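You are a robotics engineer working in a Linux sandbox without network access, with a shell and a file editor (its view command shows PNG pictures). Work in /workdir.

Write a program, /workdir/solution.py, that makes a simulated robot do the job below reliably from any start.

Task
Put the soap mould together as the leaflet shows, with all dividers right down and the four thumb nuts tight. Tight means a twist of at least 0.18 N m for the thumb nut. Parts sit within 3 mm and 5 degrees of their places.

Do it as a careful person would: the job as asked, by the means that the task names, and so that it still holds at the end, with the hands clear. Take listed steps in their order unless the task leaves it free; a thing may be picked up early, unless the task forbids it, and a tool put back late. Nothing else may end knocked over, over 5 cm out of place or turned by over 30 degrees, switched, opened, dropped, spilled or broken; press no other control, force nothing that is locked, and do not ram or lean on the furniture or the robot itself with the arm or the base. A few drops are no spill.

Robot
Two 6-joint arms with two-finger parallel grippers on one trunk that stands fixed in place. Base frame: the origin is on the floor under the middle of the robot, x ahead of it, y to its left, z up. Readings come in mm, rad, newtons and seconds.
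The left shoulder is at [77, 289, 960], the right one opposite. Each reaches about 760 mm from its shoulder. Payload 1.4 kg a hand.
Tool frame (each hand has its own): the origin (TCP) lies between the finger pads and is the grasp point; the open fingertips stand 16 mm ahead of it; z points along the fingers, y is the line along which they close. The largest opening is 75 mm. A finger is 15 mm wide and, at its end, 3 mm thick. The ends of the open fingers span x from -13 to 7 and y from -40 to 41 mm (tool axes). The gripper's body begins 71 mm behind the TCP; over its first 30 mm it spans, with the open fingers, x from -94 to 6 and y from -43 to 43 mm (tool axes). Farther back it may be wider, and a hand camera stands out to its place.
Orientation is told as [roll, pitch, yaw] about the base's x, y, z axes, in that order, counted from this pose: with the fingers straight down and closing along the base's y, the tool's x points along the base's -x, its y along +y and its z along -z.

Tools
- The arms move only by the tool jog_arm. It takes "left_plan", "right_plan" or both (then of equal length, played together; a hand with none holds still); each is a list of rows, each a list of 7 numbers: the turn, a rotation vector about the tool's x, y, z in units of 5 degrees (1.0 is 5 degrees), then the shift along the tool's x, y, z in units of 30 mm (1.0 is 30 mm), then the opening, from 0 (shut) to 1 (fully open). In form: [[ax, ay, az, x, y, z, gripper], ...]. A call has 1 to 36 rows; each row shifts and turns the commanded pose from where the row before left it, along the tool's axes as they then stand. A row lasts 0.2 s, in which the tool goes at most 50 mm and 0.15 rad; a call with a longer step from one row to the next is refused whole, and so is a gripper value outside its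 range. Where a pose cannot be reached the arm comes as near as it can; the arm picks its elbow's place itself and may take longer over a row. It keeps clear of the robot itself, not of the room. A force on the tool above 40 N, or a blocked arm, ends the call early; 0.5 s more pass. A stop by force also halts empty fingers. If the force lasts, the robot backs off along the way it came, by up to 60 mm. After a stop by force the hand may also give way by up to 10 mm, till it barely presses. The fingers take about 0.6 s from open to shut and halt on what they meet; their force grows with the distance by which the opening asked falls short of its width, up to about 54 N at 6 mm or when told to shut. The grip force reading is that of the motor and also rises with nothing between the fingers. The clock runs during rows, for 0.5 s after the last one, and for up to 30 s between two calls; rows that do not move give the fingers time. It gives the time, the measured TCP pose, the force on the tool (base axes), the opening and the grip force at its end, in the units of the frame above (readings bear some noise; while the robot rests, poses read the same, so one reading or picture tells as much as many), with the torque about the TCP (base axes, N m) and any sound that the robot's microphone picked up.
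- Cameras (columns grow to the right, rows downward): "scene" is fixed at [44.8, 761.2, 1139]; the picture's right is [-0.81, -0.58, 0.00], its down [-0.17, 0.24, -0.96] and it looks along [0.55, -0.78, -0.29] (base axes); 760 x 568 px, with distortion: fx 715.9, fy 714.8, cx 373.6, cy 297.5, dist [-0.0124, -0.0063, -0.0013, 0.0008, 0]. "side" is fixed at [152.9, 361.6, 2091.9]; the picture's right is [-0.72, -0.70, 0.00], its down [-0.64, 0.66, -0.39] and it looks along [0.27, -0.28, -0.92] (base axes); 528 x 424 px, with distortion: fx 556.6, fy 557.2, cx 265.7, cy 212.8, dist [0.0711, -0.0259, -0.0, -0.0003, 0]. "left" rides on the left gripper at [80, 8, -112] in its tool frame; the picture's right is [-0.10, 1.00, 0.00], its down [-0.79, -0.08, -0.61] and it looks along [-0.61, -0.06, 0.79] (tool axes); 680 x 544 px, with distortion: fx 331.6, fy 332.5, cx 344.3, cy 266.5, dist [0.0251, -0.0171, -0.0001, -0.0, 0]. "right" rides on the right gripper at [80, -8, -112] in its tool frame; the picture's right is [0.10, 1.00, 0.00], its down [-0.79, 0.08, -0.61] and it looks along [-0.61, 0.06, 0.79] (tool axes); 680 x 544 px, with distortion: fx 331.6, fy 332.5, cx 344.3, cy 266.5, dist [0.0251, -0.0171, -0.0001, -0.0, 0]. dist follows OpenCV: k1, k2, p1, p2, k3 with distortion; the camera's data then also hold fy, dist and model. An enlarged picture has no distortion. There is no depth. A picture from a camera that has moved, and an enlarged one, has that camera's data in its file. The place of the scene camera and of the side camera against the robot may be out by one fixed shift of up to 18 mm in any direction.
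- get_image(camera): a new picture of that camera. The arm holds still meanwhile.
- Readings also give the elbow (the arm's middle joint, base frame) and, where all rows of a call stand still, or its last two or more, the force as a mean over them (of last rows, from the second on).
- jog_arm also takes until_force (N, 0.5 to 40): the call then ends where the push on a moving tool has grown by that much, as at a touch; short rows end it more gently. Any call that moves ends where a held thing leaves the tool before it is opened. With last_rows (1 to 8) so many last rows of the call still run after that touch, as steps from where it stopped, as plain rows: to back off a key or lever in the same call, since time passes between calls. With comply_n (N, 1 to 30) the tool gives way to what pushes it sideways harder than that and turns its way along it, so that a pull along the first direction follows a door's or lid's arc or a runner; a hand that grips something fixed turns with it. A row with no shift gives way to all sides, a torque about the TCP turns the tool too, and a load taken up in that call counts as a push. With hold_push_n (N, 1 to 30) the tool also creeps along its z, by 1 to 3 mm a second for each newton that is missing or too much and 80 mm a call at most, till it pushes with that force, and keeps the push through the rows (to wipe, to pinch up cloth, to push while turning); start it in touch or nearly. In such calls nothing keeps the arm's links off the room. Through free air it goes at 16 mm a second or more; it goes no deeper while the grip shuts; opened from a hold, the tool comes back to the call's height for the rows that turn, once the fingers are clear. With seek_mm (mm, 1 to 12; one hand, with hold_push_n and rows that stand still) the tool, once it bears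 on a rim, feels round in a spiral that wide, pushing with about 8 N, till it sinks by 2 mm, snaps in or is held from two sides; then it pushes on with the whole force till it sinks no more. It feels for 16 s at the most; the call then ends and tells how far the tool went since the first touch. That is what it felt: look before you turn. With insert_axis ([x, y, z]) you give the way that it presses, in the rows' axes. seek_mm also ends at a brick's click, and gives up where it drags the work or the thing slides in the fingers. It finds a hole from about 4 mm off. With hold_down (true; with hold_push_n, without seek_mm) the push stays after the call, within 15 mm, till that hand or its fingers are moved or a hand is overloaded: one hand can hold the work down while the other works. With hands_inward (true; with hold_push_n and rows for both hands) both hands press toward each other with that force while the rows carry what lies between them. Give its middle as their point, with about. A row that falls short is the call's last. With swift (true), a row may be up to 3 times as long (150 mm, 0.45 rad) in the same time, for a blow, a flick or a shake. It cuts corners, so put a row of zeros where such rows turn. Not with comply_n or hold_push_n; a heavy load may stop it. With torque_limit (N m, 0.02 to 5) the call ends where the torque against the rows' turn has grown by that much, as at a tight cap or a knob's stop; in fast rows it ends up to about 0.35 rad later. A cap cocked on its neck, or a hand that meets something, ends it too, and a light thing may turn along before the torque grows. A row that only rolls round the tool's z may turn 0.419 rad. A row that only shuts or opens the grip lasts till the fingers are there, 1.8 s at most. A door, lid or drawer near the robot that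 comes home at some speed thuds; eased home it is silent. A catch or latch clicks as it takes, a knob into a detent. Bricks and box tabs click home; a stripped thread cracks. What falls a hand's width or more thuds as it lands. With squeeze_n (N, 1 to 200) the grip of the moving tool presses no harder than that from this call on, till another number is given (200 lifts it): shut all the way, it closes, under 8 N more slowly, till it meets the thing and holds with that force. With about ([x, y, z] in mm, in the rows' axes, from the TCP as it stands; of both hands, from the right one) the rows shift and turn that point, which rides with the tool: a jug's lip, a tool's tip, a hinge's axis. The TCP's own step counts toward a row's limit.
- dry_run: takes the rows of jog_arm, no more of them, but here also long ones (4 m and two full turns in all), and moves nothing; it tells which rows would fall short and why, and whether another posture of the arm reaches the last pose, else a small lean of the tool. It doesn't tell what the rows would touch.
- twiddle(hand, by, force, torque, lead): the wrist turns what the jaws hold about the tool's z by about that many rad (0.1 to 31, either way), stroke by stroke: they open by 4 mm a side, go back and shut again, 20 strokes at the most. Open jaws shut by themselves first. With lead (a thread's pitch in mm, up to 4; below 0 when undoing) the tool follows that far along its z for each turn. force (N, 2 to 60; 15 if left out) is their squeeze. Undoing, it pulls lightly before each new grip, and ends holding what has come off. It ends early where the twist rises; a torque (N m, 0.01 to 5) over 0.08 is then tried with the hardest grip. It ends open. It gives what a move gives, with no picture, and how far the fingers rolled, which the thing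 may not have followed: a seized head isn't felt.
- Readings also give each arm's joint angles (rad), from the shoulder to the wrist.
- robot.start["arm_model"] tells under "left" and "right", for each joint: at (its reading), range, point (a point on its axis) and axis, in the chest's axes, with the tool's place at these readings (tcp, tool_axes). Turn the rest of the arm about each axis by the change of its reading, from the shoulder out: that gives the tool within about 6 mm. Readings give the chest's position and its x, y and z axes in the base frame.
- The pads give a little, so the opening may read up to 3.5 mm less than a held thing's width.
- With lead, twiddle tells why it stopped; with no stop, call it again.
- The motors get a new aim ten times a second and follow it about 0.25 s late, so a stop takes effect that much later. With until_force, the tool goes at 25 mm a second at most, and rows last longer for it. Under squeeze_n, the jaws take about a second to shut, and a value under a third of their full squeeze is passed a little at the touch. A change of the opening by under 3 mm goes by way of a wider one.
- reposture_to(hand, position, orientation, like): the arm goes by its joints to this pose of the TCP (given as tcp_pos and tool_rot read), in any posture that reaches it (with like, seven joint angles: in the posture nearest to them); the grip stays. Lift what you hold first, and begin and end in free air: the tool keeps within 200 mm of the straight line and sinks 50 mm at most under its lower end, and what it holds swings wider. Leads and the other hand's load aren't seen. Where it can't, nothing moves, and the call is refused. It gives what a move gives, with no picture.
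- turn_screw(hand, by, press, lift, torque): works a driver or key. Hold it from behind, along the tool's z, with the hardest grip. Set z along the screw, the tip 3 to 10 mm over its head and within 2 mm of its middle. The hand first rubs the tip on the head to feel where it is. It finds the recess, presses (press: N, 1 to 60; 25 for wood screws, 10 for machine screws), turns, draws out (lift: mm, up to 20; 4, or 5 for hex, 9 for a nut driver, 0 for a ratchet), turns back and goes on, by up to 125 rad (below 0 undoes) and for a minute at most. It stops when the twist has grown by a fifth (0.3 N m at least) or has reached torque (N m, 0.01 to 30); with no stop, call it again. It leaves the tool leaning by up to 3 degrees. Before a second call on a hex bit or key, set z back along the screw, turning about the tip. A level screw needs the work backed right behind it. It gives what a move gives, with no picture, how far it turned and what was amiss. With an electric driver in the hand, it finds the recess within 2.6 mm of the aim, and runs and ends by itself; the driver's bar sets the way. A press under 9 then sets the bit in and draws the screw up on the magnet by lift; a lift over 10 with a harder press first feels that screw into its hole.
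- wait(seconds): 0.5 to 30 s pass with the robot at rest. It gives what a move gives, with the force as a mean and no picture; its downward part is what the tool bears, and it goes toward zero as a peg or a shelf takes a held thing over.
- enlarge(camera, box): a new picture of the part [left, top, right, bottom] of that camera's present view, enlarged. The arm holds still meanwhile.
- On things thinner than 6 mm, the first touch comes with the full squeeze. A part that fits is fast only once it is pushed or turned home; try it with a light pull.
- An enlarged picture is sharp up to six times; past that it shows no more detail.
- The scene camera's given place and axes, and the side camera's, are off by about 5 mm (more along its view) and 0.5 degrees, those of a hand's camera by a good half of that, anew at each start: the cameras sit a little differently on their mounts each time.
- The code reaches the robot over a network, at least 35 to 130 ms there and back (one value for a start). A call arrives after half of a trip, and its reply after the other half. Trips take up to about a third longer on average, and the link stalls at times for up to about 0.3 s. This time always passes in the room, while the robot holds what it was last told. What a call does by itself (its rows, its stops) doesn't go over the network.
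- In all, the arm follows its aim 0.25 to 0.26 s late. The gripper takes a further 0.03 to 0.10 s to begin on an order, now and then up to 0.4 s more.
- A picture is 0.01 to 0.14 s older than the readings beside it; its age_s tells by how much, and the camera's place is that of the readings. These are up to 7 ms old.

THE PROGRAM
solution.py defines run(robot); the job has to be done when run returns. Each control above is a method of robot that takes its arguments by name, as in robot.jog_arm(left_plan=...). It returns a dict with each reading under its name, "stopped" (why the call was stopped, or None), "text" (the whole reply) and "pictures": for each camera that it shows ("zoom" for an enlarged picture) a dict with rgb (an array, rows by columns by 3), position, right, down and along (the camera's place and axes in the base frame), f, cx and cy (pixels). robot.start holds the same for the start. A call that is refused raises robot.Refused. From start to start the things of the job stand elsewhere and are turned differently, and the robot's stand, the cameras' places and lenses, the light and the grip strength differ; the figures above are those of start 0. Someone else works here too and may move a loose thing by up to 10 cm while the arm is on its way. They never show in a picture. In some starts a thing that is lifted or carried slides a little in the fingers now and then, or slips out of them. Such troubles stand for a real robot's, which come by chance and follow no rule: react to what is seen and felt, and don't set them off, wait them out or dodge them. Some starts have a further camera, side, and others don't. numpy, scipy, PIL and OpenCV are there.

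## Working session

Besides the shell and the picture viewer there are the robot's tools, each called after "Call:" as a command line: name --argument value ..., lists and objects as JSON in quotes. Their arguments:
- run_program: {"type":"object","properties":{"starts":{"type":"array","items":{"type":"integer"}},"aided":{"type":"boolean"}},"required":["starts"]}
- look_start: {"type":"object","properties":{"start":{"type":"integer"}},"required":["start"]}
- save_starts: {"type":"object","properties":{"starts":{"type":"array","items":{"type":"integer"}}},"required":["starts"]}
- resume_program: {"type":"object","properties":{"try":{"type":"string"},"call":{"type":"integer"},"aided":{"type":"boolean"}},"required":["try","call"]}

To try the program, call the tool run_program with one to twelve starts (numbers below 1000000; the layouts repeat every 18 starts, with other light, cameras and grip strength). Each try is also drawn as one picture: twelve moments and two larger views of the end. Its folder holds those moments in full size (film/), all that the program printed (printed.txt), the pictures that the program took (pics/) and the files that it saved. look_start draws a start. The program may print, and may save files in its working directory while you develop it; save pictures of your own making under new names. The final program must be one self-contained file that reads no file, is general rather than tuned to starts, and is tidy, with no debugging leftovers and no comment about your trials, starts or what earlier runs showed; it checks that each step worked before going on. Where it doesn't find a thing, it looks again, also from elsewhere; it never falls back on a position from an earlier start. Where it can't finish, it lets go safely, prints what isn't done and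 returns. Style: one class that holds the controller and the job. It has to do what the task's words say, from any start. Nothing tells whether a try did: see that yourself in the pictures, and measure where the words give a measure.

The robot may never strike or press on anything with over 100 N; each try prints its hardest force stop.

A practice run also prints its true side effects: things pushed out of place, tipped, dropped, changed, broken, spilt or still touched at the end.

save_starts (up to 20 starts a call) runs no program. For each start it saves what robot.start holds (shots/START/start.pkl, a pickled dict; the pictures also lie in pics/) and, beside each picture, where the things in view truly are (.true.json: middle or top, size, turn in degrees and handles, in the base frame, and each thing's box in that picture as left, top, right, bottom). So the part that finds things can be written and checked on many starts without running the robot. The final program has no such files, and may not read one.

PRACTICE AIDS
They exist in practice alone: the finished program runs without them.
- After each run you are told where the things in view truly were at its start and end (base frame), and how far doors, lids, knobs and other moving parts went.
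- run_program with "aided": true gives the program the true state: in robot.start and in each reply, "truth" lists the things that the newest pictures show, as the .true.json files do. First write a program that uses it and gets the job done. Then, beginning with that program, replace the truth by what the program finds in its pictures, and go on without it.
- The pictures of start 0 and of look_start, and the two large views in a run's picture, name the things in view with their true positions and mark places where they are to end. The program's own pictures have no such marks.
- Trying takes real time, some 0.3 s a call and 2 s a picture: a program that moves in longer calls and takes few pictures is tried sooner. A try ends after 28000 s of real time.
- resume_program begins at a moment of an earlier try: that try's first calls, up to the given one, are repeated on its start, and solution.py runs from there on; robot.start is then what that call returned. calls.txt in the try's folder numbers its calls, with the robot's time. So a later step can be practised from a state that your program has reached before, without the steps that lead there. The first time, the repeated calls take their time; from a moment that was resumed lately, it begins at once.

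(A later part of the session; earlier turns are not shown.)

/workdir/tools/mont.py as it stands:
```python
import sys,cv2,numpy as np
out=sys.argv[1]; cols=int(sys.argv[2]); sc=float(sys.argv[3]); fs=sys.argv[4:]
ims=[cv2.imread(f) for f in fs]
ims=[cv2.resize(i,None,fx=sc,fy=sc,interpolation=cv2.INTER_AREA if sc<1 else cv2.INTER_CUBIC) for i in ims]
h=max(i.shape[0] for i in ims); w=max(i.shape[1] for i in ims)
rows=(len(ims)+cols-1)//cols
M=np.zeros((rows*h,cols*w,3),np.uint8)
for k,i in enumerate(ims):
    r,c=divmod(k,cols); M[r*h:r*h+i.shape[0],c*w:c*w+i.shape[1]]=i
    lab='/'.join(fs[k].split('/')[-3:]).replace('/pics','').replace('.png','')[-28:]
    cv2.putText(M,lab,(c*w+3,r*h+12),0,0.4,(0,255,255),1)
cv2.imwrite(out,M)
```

```bash
cd /workdir && cat src/40_finding.py src/50_motion.py
```

```text
    # ------------------------------------------------------------------------ finding

    def floor(self, points, below=None):
        """The height of the table, the board or the base under each point."""
        points = np.atleast_2d(points)
        heights = np.full(len(points), TABLE)
        for part in (self.board, self.base):
            if part is below:
                break
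            if part.known:
                pose = self.pose(part)
                local = (points[:, :2] - pose[:2, 3]) @ pose[:2, :2]
                heights[np.all(abs(local) < part.shape.size[:2] / 2, 1)] = pose[2, 3]
        return heights

    @staticmethod
    def chances(view):
        """Each pixel's chance of showing each class of colour."""
        if view.chances is None:
            features = colour_features(view.smooth) - view.tint.astype(np.float32)
            alike = np.stack([likeness(features, k) ** 1.5 for k in range(len(CLASSES))])
            view.chances = alike / (alike.sum(0) + 0.01)
        return view.chances

    def plan_of(self, views, images, height):
        """The mean of the views' images on a level plane, seen from above, without known parts."""
        total, seen = np.zeros((2, *PLAN_CELLS), np.float32)
        for view, image in zip(views, images):
            blocked = view.blocked.copy()
            self.paint(blocked, view, [carry(self.pose(part), part.shape.corners)
                                       for part in self.kit if part.known])
            to_camera = inverse(self.pose(view.node))
            plane = np.c_[CELL * to_camera[:3, 1], CELL * to_camera[:3, 0],
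                          carry(to_camera, [*PLAN_CORNER, height])]
            lens = np.array([[view.focal, 0, view.centre[0]], [0, view.focal, view.centre[1]], Z])
            free = (blocked == 0).astype(np.float32)
            warped = cv2.warpPerspective(np.dstack([image * free, free]), lens @ plane, PLAN_CELLS[::-1],
                                         flags=cv2.INTER_LINEAR | cv2.WARP_INVERSE_MAP)
            x, y = np.ogrid[:PLAN_CELLS[0], :PLAN_CELLS[1]]
            depth = plane[2, 0] * y + plane[2, 1] * x + plane[2, 2]
            weight = (depth > 30) * np.minimum(1, (300 / np.maximum(depth, 1)) ** 2)
            total += warped[..., 0] * weight
            seen += warped[..., 1] * weight
        return total / (seen + 0.05)

    def guess_base(self, view):
        """Where a view most likely shows a pale sheet in a frame of pine."""
        features = colour_features(view.smooth) - view.tint.astype(np.float32)
        warmth = np.clip((features[..., 1] - features[..., 2] - 0.25) / 0.2, 0, 1)
        pine, pale = (self.plan_of([view], [tone * np.clip((features[..., 0] - least) / 0.4, 0, 1)],
                                   BOARD + PLATE) for tone, least in ((warmth, -0.6), (1 - warmth, 0)))
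        angles, scores = np.radians(np.arange(0, 180, 5)), []
        for angle in angles:
            sheet, plate, around = (footprint(*size, angle, 76)
                                    for size in ((218, 107), (280, 200), (320, 240)))
            border = correlate(pine - pale, plate - sheet) - correlate(pine, around - plate)
            scores.append(np.minimum(border, 1.5 * correlate(pale - pine, sheet)))
        _, x, y, angle = peaks(np.array(scores), angles, 1, (1, 1))[0]
        if self.base.known:
            angle = heading(self.pose(self.base)) + wrapped(angle - heading(self.pose(self.base)), np.pi)
        return frame((x, y, BOARD + PLATE), turn(Z, angle))

    def find_base(self, view):
        """Anchors a view on the base, however far the wrist is off; tells whether that worked."""
        base, arm, before, tint, trials = self.base, view.arm, self.snapshot(), view.tint, []
        for tilt in itertools.product((0, -0.06, 0.06), repeat=2):
            guess = np.zeros(len(self.cov))
            guess[arm.at][3:5] = tilt
            self.restore(before, guess)
            view.tint, known = tint, base.known
            pose = self.guess_base(view)
            if not known:
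                self.put(base, self.ground, pose, [2, 2, 0.3, 0.001, 0.001, 0.02])
            self.impose(base, view.node, inverse(self.pose(view.node)) @ pose, [7, 7, 30, 0.2, 0.2, 0.05])
            base.known = True
            self.note_tint(view)
            share, count = self.agreement(self.fit([view], [base], 0.8), base)
            trials.append((share * min(1, count / 150), self.snapshot(), view.tint))
            base.known = known
            if trials[-1][0] > 0.85:
                break
        share, after, found_tint = max(trials, key=lambda trial: trial[0])
        found = share > 0.72
        self.restore(after if found else before)
        view.tint = arm.tint = found_tint if found else tint
        base.known |= found
        return found

    def find_board(self, views):
        """Finds the board by its rim; that also tells the arms' errors far from the base."""
        grey, pale = (self.plan_of(views, [self.chances(view)[CLASSES.index(name)] for view in views],
                                   BOARD) for name in ('board', 'table'))
        angles, scores = np.radians(np.arange(-98, -81, 1.0)), []
        for angle in angles:
            inner, board, around = (footprint(860 + rim, 280 + rim, angle, 196) for rim in (-50, 0, 50))
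            scores.append(correlate(grey - pale, board - inner) + correlate(pale - grey, around - board))
        _, x, y, angle = peaks(np.array(scores), angles, 1, (1, 1))[0]
        before = self.snapshot()
        self.put(self.board, self.ground, frame((x, y, BOARD), turn(Z, angle)),
                 [6, 4, 0.3, 0.001, 0.001, 0.01])
        found = self.fit(views, [self.board, self.base])
        self.board.known = self.agreement(found, self.board)[0] > 0.5
        if not self.board.known:
            self.restore(before)

    def unexplained(self, view, colour):
        """Each pixel's chance of showing something of this colour other than base and pegs."""
        covered = np.zeros_like(view.blocked)
        if colour in ('pine', 'white'):
            self.paint(covered, view, [carry(self.pose(self.base), self.base.shape.corners)])
        return self.chances(view)[CLASSES.index(colour)] * (1 - np.float32(0.6) * covered)

    def guesses(self, kind, views):
        """Likely poses of parts of a kind, best first, each with its look-alike."""
        shape, found = SHAPES[kind], []
        images = [self.unexplained(view, shape.colour) for view in views]
        for lying in (0, 1) if kind != 'nut' else (0,):
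            length, width, height = shape.size[[0, 1 + lying, 2 - lying]]
            low, high = (self.plan_of(views, images, BOARD - 3 + share * height)
                         for share in (0.4, 0.85))
            solid = np.sqrt(low * high)
            angles = np.radians(np.arange(0, 180, 2.5 if kind != 'nut' else 180))
            radius, scores = int(length / 2 / CELL) + 22, []
            for angle in angles:
                body, near, around = (footprint(length + rim, width + more * rim, angle, radius)
                                      for rim, more in ((-2, 0.5), (6, 3), (24, 1.5)))
                scores.append(correlate(solid, body) - correlate(solid, np.maximum(around - near, 0)))
            for score, x, y, angle in peaks(np.array(scores), angles, 4, (length, width + 24)):
                centre = (x, y, self.floor([x, y])[0] + height / 2)
                rolls = (lying * np.pi / 2, lying * np.pi / 2 + np.pi)
                found.append((score - 0.1 * lying,
                              [frame(centre, turn(Z, angle) @ turn(X, roll)) for roll in rolls]))
        return sorted(found, key=lambda guess: -guess[0])

    def merit(self, found, part):
        """How well the pictures bear a part out, by its edges and by its colour within and around."""
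        inside, outside = [], []
        for edges in found:
            if edges.part is part:
                image = self.unexplained(edges.view, part.shape.colour)
                own = edges.bold & (edges.colours == CLASSES.index(part.shape.colour))
                mask = np.zeros_like(edges.view.blocked)
                self.paint(mask, edges.view, [carry(self.pose(part), part.shape.corners)])
                spots = edges.spots[own] + 4 * edges.normals[own]
                if own.any():
                    beyond = sample(mask, spots[None])[0] == 0
                    outside += list(sample(image, spots[None])[0][beyond])
                    inside += list(sample(image, (edges.spots - 2.5 * edges.normals)[None, own])[0])
        share, count = self.agreement(found, part)
        return (share + np.mean(inside) - np.mean(outside or [0])) / 2 if count > 15 and inside else 0

    def trial(self, part, views, pose, spread):
        """Fits the part from this pose without keeping anything; gives the merit and the pose."""
        before = self.snapshot()
        self.put(part, self.ground, pose, spread)
        solids = self.solids(part)
        shown = [(self.edges_in(view, part, solids), view) for view in views]
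        shown = [(len(edges.spots) * np.ptp(edges.spots, axis=0).max(), view)
                 for edges, view in shown if edges is not None]
        found = self.fit([view for _, view in sorted(shown, key=lambda pair: -pair[0])[:3]], [part])
        result = Record(merit=self.merit(found, part), T=part.T)
        self.restore(before)
        return result

    def find_part(self, part, views):
        """Searches the views for a part whose place isn't known."""
        spread = [3, 3, 3, 0.1, 0.1, 0.001] if part.name == 'nut' else [5, 3, 3, 0.12, 0.02, 0.025]
        trials = []
        for score, poses in self.guesses(part.name, views)[:4]:
            if score > 0.12 and all(trial.merit < 0.72 for trial in trials):
                trials += [self.trial(part, views, pose, spread) for pose in poses]
        best = max(trials, key=lambda trial: trial.merit, default=None)
        if best and best.merit > 0.45:
            self.put(part, self.ground, self.pose(self.ground) @ best.T, np.multiply(spread, 0.6))
            part.known = True
            part.merit = best.merit

    # ------------------------------------------------------------------------ moving

    def joints(self, arm, pose, margin=0.05):
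        """The joint readings at which the hand truly has this pose, or None if out of reach."""
        q = joints_for(arm.side, shifted(pose, -arm.errors[24:]))
        if q is not None:
            q = q - (arm.true_q - arm.q if margin > 0.05 else self.bend(arm, q, arm.slack) @ arm.errors)
            if np.all((q > LOWEST + margin) & (q < HIGHEST - margin)):
                return q
        return None

    def send(self, aims, **options):
        """Plays joint aims, given for one arm or both, as rows; raises Setback at a stop."""
        rows = {arm: [] for arm in aims}
        for targets in zip(*aims.values()):
            steps = [step_between(chain(arm.side, arm.aim)[0], chain(arm.side, target)[0])
                     for arm, target in zip(aims, targets)]
            count = 1 + int((np.linalg.norm(np.reshape(steps, (-1, 2, 3)), axis=2) / [44, 0.135]).max())
            for arm, target in zip(aims, targets):
                poses = [chain(arm.side, q)[0] for q in np.linspace(arm.aim, target, count + 1)]
                for step in map(step_between, poses, poses[1:]):
                    rows[arm].append([*(np.degrees(step[3:]) / 5).tolist(), *(step[:3] / 30).tolist(),
                                      float(arm.opening / OPENING)])
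                arm.aim = target
        for first in range(0, len(rows[arm]), 36):
            self.read(self.robot.jog_arm(**{arm.name + '_plan': rows[arm][first:first + 36]
                                            for arm in aims}, **options))
            if self.reply['stopped']:
                reason = self.reply['stopped']
                for arm in aims:
                    self.regain(arm)
                raise Setback('the arm was stopped: ' + reason)

    def regain(self, arm):
        """Sets the arm's aim anew after a call that left it unknown."""
        aim = arm.q + arm.lag.mean(0)
        pose = chain(arm.side, aim)[0]
        angles = Rotation.from_matrix(pose[:3, :3] @ DOWN).as_euler('xyz')
        try:
            self.read(self.robot.reposture_to(hand=arm.name, position=pose[:3, 3].tolist(),
                                              orientation=angles.tolist()))
        except self.robot.Refused as refusal:
            print('regain refused', refusal)
        arm.aim = aim

    def bias(self, arm, force=np.zeros(3), point=None):
        """What the aims must lead by to bear the load and to push with a force at a point."""
        pose, points, axes = chain(arm.side, arm.q)
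        if arm.holding:
            point = carry(pose, arm.holding.T[:3, 3]) if point is None else point
            force = force + WEIGHTS[arm.holding.name] * Z
        torques = jacobian(points, axes, pose[:3, 3] if point is None else point)[:3].T @ force
        return torques / STIFFNESS

    def lead(self, arm, path):
        """The aims that make the joints follow a path in spite of their friction."""
        anchor, lag, aims = arm.q, arm.lag.mean(0), []
        for q in path:
            moved = abs(q - anchor) > 4e-4
            lag = np.where(moved, np.where(q > anchor, *arm.lag), lag)
            anchor = np.where(moved, q, anchor)
            aims.append(q + lag)
        return np.array(aims) + self.bias(arm)

    def follow(self, paths, rest=1, learn=True):
        """Takes one arm or both along paths of joint readings, one reading a row."""
        starts, count = {arm: arm.q for arm in paths}, max(map(len, paths.values()))
        paths = {arm: [*path, *[path[-1]] * (count - len(path))] for arm, path in paths.items()}
        self.send({arm: self.lead(arm, [*path, *[path[-1]] * rest]) for arm, path in paths.items()})
        for arm, path in paths.items():
            last = path[-1] - (path[-4] if len(path) > 3 else starts[arm])
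            sure = learn & (abs(last) > 0.002) & (np.sign(last) * (arm.q - starts[arm]) > 0.004)
            change = np.where(sure, np.clip(path[-1] - arm.q, -0.006, 0.006), 0)
            arm.lag = np.clip(arm.lag + 0.4 * change * [last > 0, last < 0], LAG - 0.012, LAG + 0.012)
            self.note('follow', arm, np.round((path[-1] - arm.q) * 1e3, 1), np.round(last * 1e3))

    def straight(self, arm, goal, speed, start=None):
        """The joint path for a straight way at a top speed in mm a row."""
        start = arm.T if start is None else start
        step = step_between(start, goal)
        length = max(np.linalg.norm(step[:3]), 250 * np.linalg.norm(step[3:]))
        path = [self.joints(arm, between(start, goal, share), 0) for share in eased(1.5 * length / speed)]
        if any(q is None for q in path):
            raise Setback('a straight way leaves the reach of the arm')
        return path

    def line(self, arm, goal, speed=10, **options):
        self.follow({arm: self.straight(arm, goal, speed)}, **options)

    def grip(self, arm, opening, squeeze=None):
        arm.opening = opening
        self.send({arm: [arm.aim] * 2}, **({'squeeze_n': squeeze} if squeeze else {}))

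    # ------------------------------------------------------------------------ keeping clear

    def obstacles(self, arm, without=(), other_arm=True):
        """Points on everything that this arm has to keep clear of."""
        clouds = [carry(self.pose(part), part.shape.skin) for part in self.parts
                  if part.known and part is not arm.holding and part not in without]
        if self.board.known:
            clouds.append(carry(self.pose(self.board), LEAFLET))
        if not other_arm:
            return np.vstack(clouds)
        other = self.left if arm is self.right else self.right
        ball = 45 * unit(corners((-1, -1, -1), (1, 1, 1)))
        clouds += [carry(other.T, box_skin(piece.min(0) - 15, piece.max(0) + 15, 20))
                   for piece in self.hand_pieces(other.width)]
        clouds += [centre + ball for centre in np.linspace(other.links[2:4], other.links[3:5], 8).reshape(-1, 3)]
        return np.vstack(clouds)

    def clearance(self, pose, width, cloud, load=None):
        """The gap between a hand, with a load given as (shape, pose in the hand), and the room."""
        local = carry(inverse(pose), cloud)
        near = local[np.all((local > (-150, -110, -290)) & (local < (160, 110, 60)), 1)]
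        low = near[near[:, 2] > -110]
        gaps = [distance(near, BODY_PLANES),
                distance(np.c_[low[:, 0], abs(low[:, 1]) - width / 2, low[:, 2]], FINGER_PLANES)]
        outline = np.vstack(self.hand_pieces(width))
        if load:
            gaps.append(box_distance(carry(inverse(load[1]), local), load[0].bounds[None]))
            outline = np.vstack([outline, carry(load[1], load[0].corners)])
        outline = carry(pose, outline)
        gaps.append((outline[:, 2] - self.floor(outline)).min())
        if self.board.known:
            gaps.append(WALL - carry(inverse(self.pose(self.board)), outline)[:, 0].max())
        return min(gaps)

    def hand_at(self, arm, q):
        return shifted(chain(arm.side, q + arm.true_q - arm.q)[0], arm.errors[24:])

    def route(self, arm, goal):
        """A joint path to these readings, raised as far as it takes to pass over everything."""
        cloud, width = self.obstacles(arm), max(arm.width, arm.opening)
        load = arm.holding and (arm.holding.shape, arm.holding.T)
        raising, routes = np.array([0, -1, 0, 1, 0, 0]), []
        ends = [self.hand_at(arm, q) for q in (arm.q, goal)]
        least = [min(18, self.clearance(pose, width, cloud, load) - 2) for pose in ends]
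        for lifts in sorted(itertools.product((0, 0.1, 0.2, 0.35), repeat=2), key=sum):
            stops = np.clip([arm.q, arm.q + lifts[0] * raising, goal + lifts[1] * raising, goal],
                            LOWEST + 0.02, HIGHEST - 0.02)
            lengths = [1e-3 + np.linalg.norm((b - a) * [420, 420, 330, 260, 240, 240]) for a, b in zip(stops, stops[1:])]
            marks = np.r_[0, np.cumsum(lengths)]
            shares = eased(1.5 * marks[-1] / 42 + 1) * marks[-1]
            path = np.array([np.interp(shares, marks, column) for column in stops.T]).T
            worst = 99
            for share in np.arange(10, marks[-1], 18):
                pose = self.hand_at(arm, np.array([np.interp(share, marks, column) for column in stops.T]))
                needed = min(18, least[0] + share / 6, least[1] + (marks[-1] - share) / 6)
                worst = min(worst, self.clearance(pose, width, cloud, load) - needed)
                if worst < -6:
                    break
            if worst >= 0:
                return path
            routes.append((worst, path))
        worst, path = max(routes, key=lambda route: route[0])
        if worst < -6:
            raise Setback('there is no free way for the %s arm' % arm.name)
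        return path

    def travel(self, arm, pose):
        goal = self.joints(arm, pose)
        if goal is None:
            raise Setback('a pose is out of the reach of the %s arm' % arm.name)
        self.follow({arm: self.route(arm, goal)})

    def travel_both(self, goals):
        """Moves both arms at once to joint readings high above the work."""
        self.follow({arm: self.route(arm, goal) for arm, goal in goals.items()})
```

```bash
cd /workdir && cat src/60_survey.py src/70_base.py dev/common.py dev/e1.py; cat tools/t7.py; cat tools/off.py
```

```text
    # ------------------------------------------------------------------------ looking

    def look(self, arm, points=None, parts=None):
        """Takes a picture and refines the estimate by it; notes how well each part is borne out."""
        view = self.photograph(arm, points)
        self.note_tint(view)
        parts, before = [part for part in parts or self.parts if part.known], self.snapshot()
        found = self.fit([view], parts)
        seen = {part: self.agreement(found, part) for part in parts}
        doubtful = [part for part in parts if seen[part][1] > 12 and seen[part][0] < 0.45]
        if doubtful:
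            self.restore(before)
            self.fit([view], [part for part in parts if part not in doubtful])
        view.seen = seen
        self.note('look', arm, view)
        return view

    def survey(self, outlooks):
        """Looks over the table with both hands and searches for all that isn't known."""
        views = []
        for index in outlooks:
            for arm in self.arms:
                arm.opening = 0
            self.travel_both({arm: OUTLOOKS[index] for arm in self.arms})
            for arm in self.arms:
                if arm.anchored:
                    views.append(self.keep(self.look(arm)))
                else:
                    view = self.photograph(arm)
                    arm.anchored = self.find_base(view)
                    views += [self.keep(view)] if arm.anchored else []
            if len(views) > 3 and not self.board.known:
                self.find_board(views)
                for view in views:
                    self.note_tint(view)
        for part in sorted(self.kit, key=lambda part: SEARCH_ORDER.index(part.name)):
            if not part.known and self.board.known:
                self.find_part(part, views)
        self.drop_views()
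        return views

    def park(self, *arms):
        arms = [arm for arm in arms if abs(arm.q - PARKED).max() > 0.1]
        if arms:
            self.travel_both({arm: PARKED for arm in arms})

    # ------------------------------------------------------------------------ drawing the base near

    def base_ways(self):
        """Ways to slide the base to where both arms reach it, as lists of its poses, best first."""
        board, start, ways = self.pose(self.board), self.pose(self.base), []
        cloud = np.vstack([carry(self.pose(part), part.shape.skin) for part in self.parts
                           if part.known and part is not self.base and not part.done]
                          + [carry(board, LEAFLET)])
        cloud = cloud[cloud[:, 2] < BOARD + 40]
        outline = np.array([[(-140, -100, -99), (140, 100, 99)]])
        back = np.clip(board[0, 3] - 400, 20, 75)
        for aside, half in itertools.product(range(-30, 31, 10), (0, np.pi)):
            goal = board @ frame((aside, -back, PLATE), turn(Z, half))
            swing = wrapped(heading(goal) - heading(start))
            if abs(swing) < 2:
                count = 1.5 * max(np.linalg.norm(goal[:3, 3] - start[:3, 3]), 146 * abs(swing)) / 12
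                poses = [frame(start[:3, 3] + share * (goal[:3, 3] - start[:3, 3]),
                               turn(Z, share * swing) @ start[:3, :3]) for share in eased(count)]
                gaps = [min(15, box_distance(carry(inverse(pose), cloud), outline)) for pose in poses]
                ways.append((abs(goal[1, 3]) / 5 + abs(swing) - min(gaps) - gaps[-1], poses))
        return [poses for _, poses in sorted(ways, key=lambda way: way[0])]

    def stud_way(self, arm, stud, poses, cloud):
        """The hand's poses that hold a stud while the base takes the given poses, or None."""
        tips = [carry(pose, [*stud, STUD_TOP - 10]) for pose in [self.pose(self.base), *poses]]
        outward = tips[0] - arm.links[0]
        for lean in np.radians((0, 10, 20, 30, 40)):
            rotation = turn(Z, np.arctan2(outward[1], outward[0])) @ turn(Y, -lean) @ DOWN
            tools = [frame(tip - 6 * rotation[:, 2], rotation) for tip in tips]
            above = tools[0] @ frame(-45 * Z)
            if (all(self.joints(arm, tool, 0.1) is not None for tool in [above, *tools[::3], tools[-1]])
                    and all(self.clearance(tool, 20, cloud) > 5 for tool in tools[::4])):
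                return Record(cost=lean, tools=tools, above=above, stud=stud)
        return None

    def draw_base(self):
        """Slides the base near and square, with each hand on one of its studs."""
        clouds = {arm: self.obstacles(arm, [self.base], False) for arm in self.arms}
        for poses in self.base_ways():
            ways = [[self.stud_way(arm, stud, poses, clouds[arm]) for stud in STUDS] for arm in self.arms]
            pairs = [(left, right) for left, right in itertools.product(*ways) if left and right
                     and min(a[1, 3] - b[1, 3] for a, b in zip(left.tools, right.tools)) > 150]
            if pairs:
                break
        else:
            raise Setback('the base cannot be reached')
        pair = dict(zip(self.arms, min(pairs, key=lambda pair: pair[0].cost + pair[1].cost)))
        on_base = {arm: inverse(self.pose(self.base)) @ way.tools[0] for arm, way in pair.items()}
        for arm in self.arms:
            arm.opening = 26
            self.travel(arm, pair[arm].above)
            if self.look(arm).seen[self.base][0] < 0.5:
                self.base.known = False
                raise Setback('the base is not where it was')
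        for arm in self.arms:
            self.line(arm, self.pose(self.base) @ on_base[arm])
            arm.opening = 0
        self.send({arm: [arm.aim] * 2 for arm in self.arms}, squeeze_n=18)
        self.note('studs', self.left.width, self.right.width)
        held = all(2 < arm.width < 8 for arm in self.arms)
        if held:
            studs = {arm: inverse(arm.T) @ self.pose(self.base) @ [*pair[arm].stud, 0, 1] for arm in self.arms}
            self.follow({arm: [self.joints(arm, tool, 0) for tool in pair[arm].tools[1:]]
                         for arm in self.arms}, learn=False)
            left, right = (arm.T[:3, :3] @ studs[arm][:3] + arm.T[:3, 3] for arm in self.arms)
            seen, modelled = left - right, pair[self.left].stud - pair[self.right].stud
            rotation = turn(Z, np.arctan2(seen[1], seen[0]) - np.arctan2(modelled[1], modelled[0]))
            centre = (left + right) / 2 - rotation[:, :2] @ (pair[self.left].stud + pair[self.right].stud) / 2
            self.put(self.base, self.ground, frame([*centre[:2], self.pose(self.base)[2, 3]], rotation),
                     [4, 4, 0.3, 0.001, 0.001, 0.03])
        for arm in self.arms:
            arm.opening = 26
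        self.send({arm: [arm.q + arm.lag.mean(0)] * 2 for arm in self.arms})
        self.follow({arm: self.straight(arm, arm.T @ frame(-40 * Z), 20) for arm in self.arms})
        for arm in self.arms:
            self.look(arm)

import pickle, os, time, traceback, sys
np.set_printoptions(suppress=True, linewidth=220, precision=2, legacy='1.25')
class Tap:
    """counts calls"""
    def __init__(s, robot, n=0): s.r=robot; s.n=n; s.start=robot.start; s.Refused=robot.Refused; s.log=[]
    def __getattr__(s, k):
        f=getattr(s.r,k)
        def g(**a):
            r=f(**a); s.n+=1; s.t=r.get('time_s',getattr(s,'t',0))
            if 'leant' in r['text'] or 'sound' in r['text'] or 'heard' in r['text']:
                for l in r['text'].split('\n'):
                    if 'leant' in l or 'sound' in l or 'heard' in l: L('   !!',s.n,l[:200])
            return r
        return g
LOG=open('log.txt','w')
def L(*a): print(*a,file=LOG,flush=True)
def overlay(a,v,sc=1):
    im=v.rgb[:,:,::-1].copy();so=a.solids()
    for b in [p for p in a.parts if p.known]:
        s=a.edges_in(v,b,so)
        if s is None: continue
        for p,t,k in zip(s.spots,s.tangents,s.bold): cv2.line(im,tuple(((p-t)*16).astype(int).tolist()),tuple(((p+t)*16).astype(int).tolist()),(0,255,0) if k else(255,0,255),1,cv2.LINE_AA,4)
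    return im
class Dev(MouldAssembler):
    def note(self, what, *a):
        n=self.robot.n;t=self.reply['time_s']
        if what=='look':
            arm,v=a;cv2.imwrite('o%04d_%s.jpg'%(n,arm.name[0]),overlay(self,v),[1,88])
            L(n,t,'look',arm.name,' '.join('%s %.2f/%d'%(p.name[:2],*s) for p,s in v.seen.items() if s[1]>5))
        else: L(n,t,what,*[getattr(x,'name',x) if isinstance(x,Record) else x for x in a])
    def save(self, tag=''):
        d={k:v for k,v in vars(self).items() if k not in('robot','reply')}
        def enc(x):
            return x
        class P(pickle.Pickler):
            def persistent_id(s,o):
                if o is Record: return 'R'
                for k,sh in SHAPES.items():
                    if o is sh: return 'S'+k
        with open('state%04d.pkl'%self.robot.n,'wb') as f: P(f).dump(d)
        L(self.robot.n,'saved',tag)
    @classmethod
    def load(cls, robot, path):
        class U(pickle.Unpickler):
            def persistent_load(s,k): return Record if k=='R' else SHAPES[k[1:]]
        a=cls.__new__(cls);vars(a).update(U(open(path,'rb')).load());a.robot=Tap(robot,int(path[-8:-4]));a.reply=robot.start
        if 'left_tcp_pos' in robot.start: a.read(robot.start)
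        return a
    def show(self):
        for p in self.parts:
            T=self.pose(p);L('  ',p.name,p.known,T[:3,3].round(1),np.degrees(Rotation.from_matrix(T[:3,:3]).as_euler('xyz')).round(1),round(getattr(p,'merit',0),2))
def run(robot):
    a=Dev(Tap(robot))
    a.survey([0,1,2,3]);a.show();a.save('survey')
    for arm in a.arms: L(arm.errors[:6]*1e3,arm.errors[24:],arm.lag*1e3)
    a.draw_base();a.park(*a.arms);a.show();a.save('base')
    print('calls',a.robot.n)
from off import *
def world(s):
    robot,S=survey(s);a=MouldAssembler(robot);tr=truth(s);left=list(a.parts)
    for k,T,tilt in tr:
        p=[p for p in left if p.name==k][0];left.remove(p);a.put(p,a.ground,T@frame(rotation=turn(X,np.radians(tilt)*(tilt>8))),np.ones(6));p.known=True
    return a
if __name__=='__main__':
  for s in range(18):
    a=world(s);t=time.time();clouds={arm:a.obstacles(arm,[a.base],False) for arm in a.arms}
    for n,poses in enumerate(a.base_ways()):
        ways=[[a.stud_way(arm,st,poses,clouds[arm]) for st in STUDS] for arm in a.arms]
        pairs=[(l,r) for l,r in itertools.product(*ways) if l and r and min(x[1,3]-y[1,3] for x,y in zip(l.tools,r.tools))>150]
        if pairs: break
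    cloud=np.vstack([carry(a.pose(p),p.shape.skin) for p in a.parts if p is not a.base])
    print(s,n,a.pose(a.base)[:2,3],poses[-1][:2,3],'%.0f'%np.degrees(wrapped(heading(poses[-1])-heading(a.pose(a.base)))),[(l.cost.round(2),r.cost.round(2)) for l,r in pairs],'gap %.0f'%min(box_distance(carry(inverse(p),cloud),np.array([[(-140,-100,-99),(140,100,99)]])) for p in poses),round(time.time()-t,1))
# offline helpers
import sys;sys.path.insert(0,'/workdir/tools')
from core import *
import pickle,json,glob,time
np.set_printoptions(suppress=True,linewidth=200,precision=2)
KIND={'mould base':'base','mould end':'end','mould side':'side','long divider':'long divider','short divider':'short divider','thumb nut':'nut','mould kit board':'board'}
def truth(s):
    th={}
    for f in glob.glob(f'/workdir/shots/{s%18}/pics/*.true.json'):
        for t in json.load(open(f))['things']: th[(t['name'],tuple(t['centre']))]=t
    out=[]
    for k in sorted(th):
        t=th[k]
        if t['name'] not in KIND: continue
        kind=KIND[t['name']];p=np.array(t['centre']);p[2]={'base':761.5,'board':746}.get(kind,p[2])
        out.append((kind,frame(p,turn(Z,np.radians(t['yaw'])+np.pi*(kind in('end','side')))),t['tilt']))
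    return sorted(out,key=lambda t:(t[0]!='board',t[0]!='base'))
def pic(f):
    j=json.load(open(f[:-4]+'.json'));j['rgb']=cv2.imread(f)[:,:,::-1].copy();return j
def survey(s):
    run=sorted(glob.glob(f'/workdir/runs/0[01][09]_start{s}'))[-1]
    L=pickle.load(open(run+'/log.pkl','rb'));fs=sorted(glob.glob(run+'/pics/*zoom.png'));out=[]
    for e in L:
        if e['kind']=='jog': last=e['r']
        else: out.append((e['cam'],last,pic(fs.pop(0))))
    return Record(start=pickle.load(open(f'/workdir/shots/{s}/start.pkl','rb'))),out
def draw(a,v,sc=1,parts=None,mask=True):
    im=cv2.resize(v.rgb[:,:,::-1],None,fx=sc,fy=sc,interpolation=cv2.INTER_CUBIC if sc>1 else cv2.INTER_AREA);so=a.solids()
    for b in parts or [p for p in a.parts if p.known]:
        s=a.edges_in(v,b,so)
        if s is None: continue
        for p,t,k in zip((s.spots+.5)*sc-.5,s.tangents,s.bold): cv2.line(im,tuple(((p-t)*16).astype(int).tolist()),tuple(((p+t)*16).astype(int).tolist()),(0,255,0) if k else(255,0,255),1,cv2.LINE_AA,4)
    if mask: cv2.drawContours(im,[(c*sc).astype(int) for c in cv2.findContours(v.blocked,cv2.RETR_LIST,cv2.CHAIN_APPROX_SIMPLE)[0]],-1,(0,0,255),1)
    return im
def sheet(ims,cols,out):
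    h=max(i.shape[0] for i in ims);w=max(i.shape[1] for i in ims);M=np.zeros((-(-len(ims)//cols)*h,cols*w,3),np.uint8)
    for k,i in enumerate(ims): r,c=divmod(k,cols);M[r*h:r*h+i.shape[0],c*w:c*w+i.shape[1]]=i
    cv2.imwrite(out,M)
```

Call:
run_program --starts '[0]'

```text
start 0: the program ran to its end; ended at 64 s after 25 calls; force stops 0; side effects: none; picture: runs/012_start0/film.png
truly, at the start (base frame, mm): mould base middle [584.0, 27.0, 779.0], turned -89.0 degrees; mould end middle [721.0, -286.0, 765.0], turned -136.0 degrees; mould side middle [650.0, 323.0, 766.0], turned -89.0 degrees; short divider middle [451.0, 265.0, 774.0], turned -89.0 degrees; mould end middle [585.0, -238.0, 766.0], turned -78.0 degrees; mould side middle [590.0, 322.0, 766.0], turned -89.0 degrees; short divider middle [457.0, -215.0, 774.0], turned -89.0 degrees; long divider middle [530.0, 321.0, 774.0], turned -89.0 degrees; thumb nut middle [527.0, -179.0, 755.0], turned -89.0 degrees; thumb nut middle [501.0, -227.0, 755.0], turned -116.0 degrees; thumb nut middle [527.0, -391.0, 755.0], turned 137.0 degrees; thumb nut middle [576.0, -446.0, 748.0], turned -110.0 degrees; mould kit board middle [554.0, 26.0, 752.0], turned -89.0 degrees
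truly, at the end (base frame, mm): mould base middle [492.0, 17.0, 779.0], turned -89.0 degrees; mould end middle [721.0, -286.0, 765.0], turned -136.0 degrees; mould side middle [650.0, 323.0, 766.0], turned -89.0 degrees; short divider middle [451.0, 265.0, 774.0], turned -89.0 degrees; mould end middle [585.0, -238.0, 766.0], turned -78.0 degrees; mould side middle [590.0, 322.0, 766.0], turned -89.0 degrees; short divider middle [457.0, -215.0, 774.0], turned -89.0 degrees; long divider middle [530.0, 321.0, 774.0], turned -89.0 degrees; thumb nut middle [527.0, -179.0, 755.0], turned -89.0 degrees; thumb nut middle [501.0, -227.0, 755.0], turned -116.0 degrees; thumb nut middle [527.0, -391.0, 755.0], turned 137.0 degrees; thumb nut middle [576.0, -446.0, 748.0], turned -110.0 degrees
calls 25
```

```bash
cd /workdir && cat runs/012_start0/log.txt; ls runs/012_start0
```

```text
1 2.0 follow left [-0.7 11.   2.   0.7 -2.8  0.8] [  -3.  -89.  -48.   14.   45. -132.]
1 2.0 follow right [-1.2  4.6  6.9  0.1  1.5 -0. ] [  32.  -33. -121.   32.   46.  -99.]
4 6.5 follow left [ 1.6 -7.2  3.1 -1.8 -0.1  0.9] [-22.   4.  62. -81. -18. 118.]
4 6.5 follow right [ 0.4 -8.5  8.3 -6.4 -3.3  5. ] [-22.   3.  63. -81. -17. 118.]
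5 6.5 look left ba 0.97/397
6 6.5 look right ba 0.96/405
7 12.1 follow left [ 6.9 -1.5 -7.4  5.2 -9.7  2.9] [-62.   6. -29.  20.   0. -84.]
7 12.1 follow right [ 2.7 -0.5 -6.2  6.5  2.  -0.5] [-62.   6. -28.  20.  -0. -84.]
8 12.1 look left bo 0.72/87 ba 0.97/212
9 12.1 look right bo 0.87/93 ba 0.94/191
10 14.8 follow left [-0.6 14.8 -7.2  2.  -0.3 -4.9] [-39. -36.  70.  98.  -9.  94.]
10 14.8 follow right [ 1.8  6.5  6.1 -3.1 -1.6  3.1] [-40. -36.  71.  98.  -5.  93.]
11 14.8 look left bo 0.41/38 ba 0.98/165
12 14.8 look right bo 0.69/40 ba 0.93/122
   board True [549.9  23.9 745.7] [ -0.    0.  -89.7] 0
   base True [580.9  23.2 761.8] [ 0.  -0.  90.1] 0
   end True [ 578.3 -241.5  765.7] [ -2.1  -0.  101.3] 0.91
   end True [ 717.3 -290.4  762.8] [ 1.7  2.6 44.1] 0.89
   side True [591.5 318.2 766.5] [ 0.5  0.1 89.9] 0.75
   side True [655.7 317.9 765.4] [178.9  -0.1  89.6] 0.69
   long divider True [531.4 318.2 774.9] [ 0.6  0.1 89.9] 0.78
   short divider True [ 452.3 -217.   774.3] [ 0.2  0.  90.1] 0.93
   short divider True [451.4 263.  774.5] [-0.1 -0.2 90. ] 0.91
   nut True [ 523.1 -181.4  753.8] [0.2 1.6 0. ] 0.89
   nut True [ 522.1 -394.   753.2] [1.5 1.4 0. ] 0.87
   nut True [ 497.7 -230.2  753.9] [0.3 1.9 0. ] 0.86
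   nut True [ 567.6 -446.2  748.7] [3.6 1.8 0.1] 0.73
12 saved survey
[ 12.81  -1.68  -6.3  -50.73  14.32  -0.55] [-10.09   0.27  -0.41] [[  8.    20.01   9.85  16.15  11.88  12.41]
 [ -5.46 -26.2  -22.61 -14.71 -13.15 -12.53]]
[ -7.86   5.3   -5.78  37.56  -3.3  -26.75] [ 7.64  0.39 -0.54] [[  7.52  20.42  15.8   14.18  13.61  17.26]
 [ -6.05 -26.77 -21.   -16.4  -14.98 -14.23]]
13 38.4 follow left [-0.9 -0.7 13.4 -2.   0.9 -2.4] [ 39.  46. -34. -25.   0. -17.]
14 38.4 look left bo 0.77/26 ba 0.96/287 en 0.93/213 en 0.93/139 si 0.90/93 si 0.89/73 lo 0.97/92 sh 0.96/32 nu 0.88/25
15 43.9 follow right [-1.   4.4  7.1 -8.7 -1.   1.8] [ 38.  38. -28. -25.   1. -13.]
16 43.9 look right bo 0.78/22 ba 0.89/283 en 0.94/136 en 0.92/114 si 0.88/108 si 0.69/99 lo 0.95/48 sh 0.90/27 sh 0.97/7 nu 0.92/32 nu 0.94/22
17 47.0 follow left [ 0.1 14.7 -3.1  5.4  0.7  0.9] [  1.  23.   6. -26.   1.  -1.]
18 49.6 follow right [-2.3  1.8  2.1 -2.1  2.2 -3.2] [  0.  23.   7. -29.  -1.   0.]
19 52.5 studs 5.5 5.5
20 56.3 follow left [ 10.1   0.8  15.   33.6 -16.1   4.2] [ 13. -28.  48. -19.   2.  13.]
20 56.3 follow right [  7.4   5.7  -2.1  50.6 -11.6   0.3] [ 11. -30.  50. -20.   2.  10.]
22 58.9 follow left [-2.6 -3.3  3.4  0.4 -1.6 -2.8] [  3. -81. -19. 100.   1.   3.]
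22 58.9 follow right [ 1.6 -6.5  1.4  1.2 -1.1 -5.6] [  2. -83. -19. 102.   1.   2.]
23 58.9 look left bo 0.89/42 ba 0.95/274 en 0.91/211 en 0.80/37 si 0.89/76 si 0.92/78 lo 0.89/99 sh 0.97/58 sh 0.92/93 nu 0.93/34 nu 0.85/27 nu 0.84/12
24 58.9 look right bo 0.85/34 ba 0.88/273 en 0.96/156 en 0.86/130 si 0.82/64 lo 0.85/121 sh 0.91/100 sh 0.84/51 nu 0.87/31 nu 0.83/11
25 63.9 follow left [-3.1 14.9 -0.8 -4.4  4.6 -0.3] [-21. -23.   4.  19.  -2.  -9.]
25 63.9 follow right [-7.2 10.   1.4 -0.7 -1.5 -4.1] [-49. -43.   5.  45.  -4. -18.]
   board True [550.7  24.8 745.7] [ -0.    0.  -89.6] 0
   base True [489.6  15.  761.9] [-0.   0.  89.9] 0
   end True [ 580.7 -241.2  765.4] [ -1.   -0.1 101.6] 0.91
   end True [ 715.6 -290.3  763.4] [ 2.5  2.7 43.7] 0.89
   side True [590.9 319.  766.1] [ 0.6  0.1 90.2] 0.75
   side True [653.3 319.4 765. ] [175.4   0.1  89.9] 0.69
   long divider True [531.  318.8 774.3] [ 0.3 -0.  90.3] 0.78
   short divider True [ 452.9 -216.7  773.8] [-0.  -0.1 90.3] 0.93
   short divider True [451.2 263.7 774.2] [ 0.2 -0.  90.1] 0.91
   nut True [ 522.7 -181.3  753.8] [0.3 1.3 0.1] 0.89
   nut True [ 522.5 -393.4  753.1] [1.5 1.4 0.1] 0.87
   nut True [ 496.8 -229.3  753.8] [0.4 1.6 0.1] 0.86
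   nut True [ 567.3 -445.8  748.6] [3.7 2.1 0.2] 0.73
25 saved base
calls.txt
film
film.png
log.txt
o0005_l.jpg
o0006_r.jpg
o0008_l.jpg
o0009_r.jpg
o0011_l.jpg
o0012_r.jpg
o0014_l.jpg
o0016_r.jpg
o0023_l.jpg
o0024_r.jpg
pics
printed.txt
solution.py
state0012.pkl
state0025.pkl
```

View /workdir/runs/012_start0/film.png

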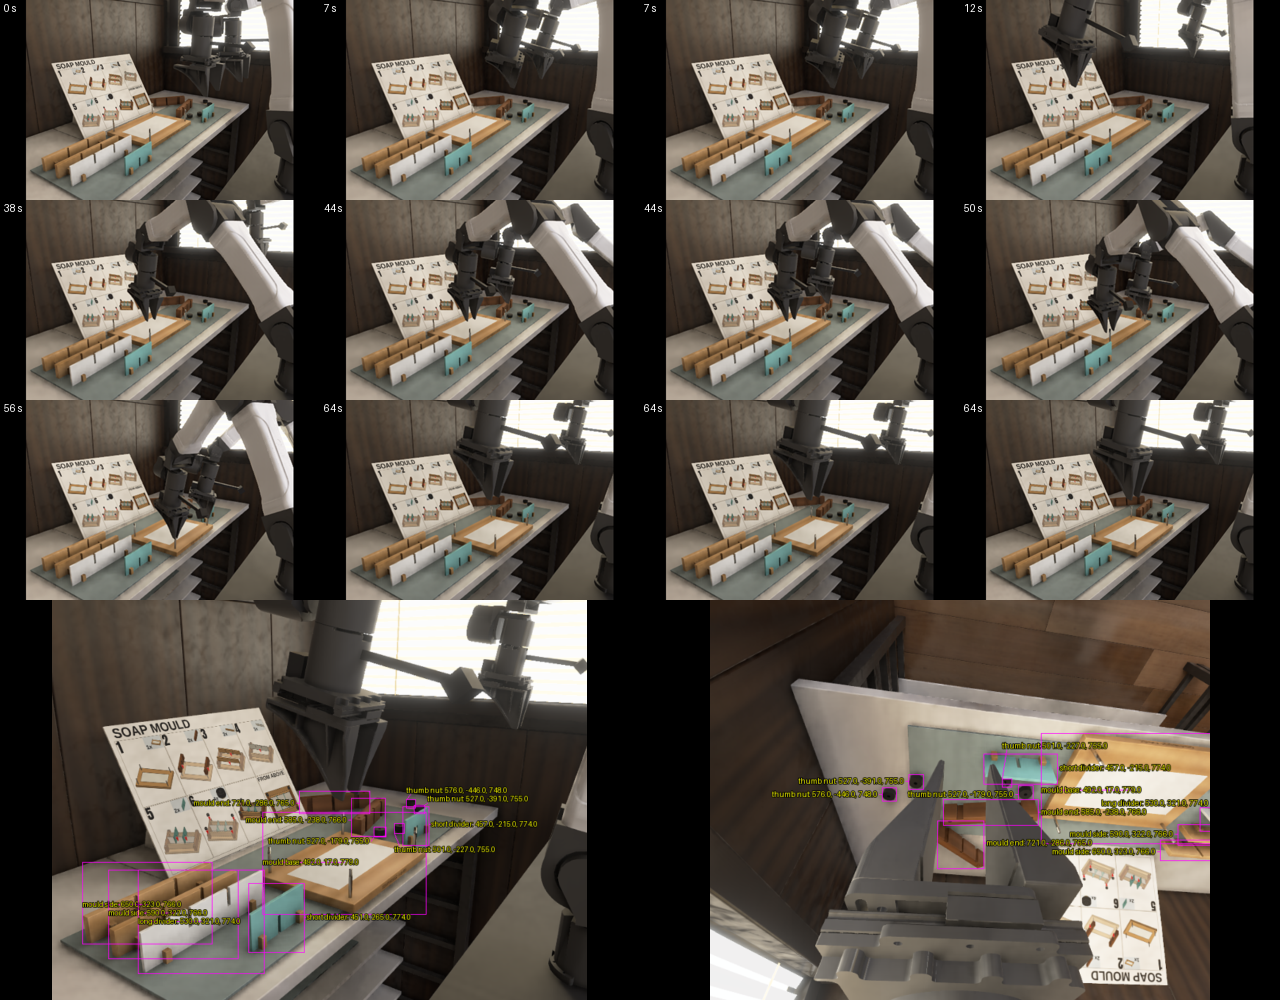

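```bash
cd /workdir && python3 tools/mont.py v/m.jpg 2 1 runs/012_start0/o0014_l.jpg runs/012_start0/o0016_r.jpg runs/012_start0/o0023_l.jpg runs/012_start0/o0024_r.jpg && cat runs/012_start0/calls.txt | cut -c1-150 | tail -15
```

```text
11 14.9 s enlarge
12 15.0 s enlarge
13 38.4 s jog_arm
14 38.5 s enlarge
15 43.9 s jog_arm
16 44.0 s enlarge
17 47.0 s jog_arm
18 49.6 s jog_arm
19 52.5 s jog_arm
20 56.3 s jog_arm
21 57.3 s jog_arm
22 58.9 s jog_arm
23 58.9 s enlarge
24 59.4 s enlarge
25 63.9 s jog_arm
```

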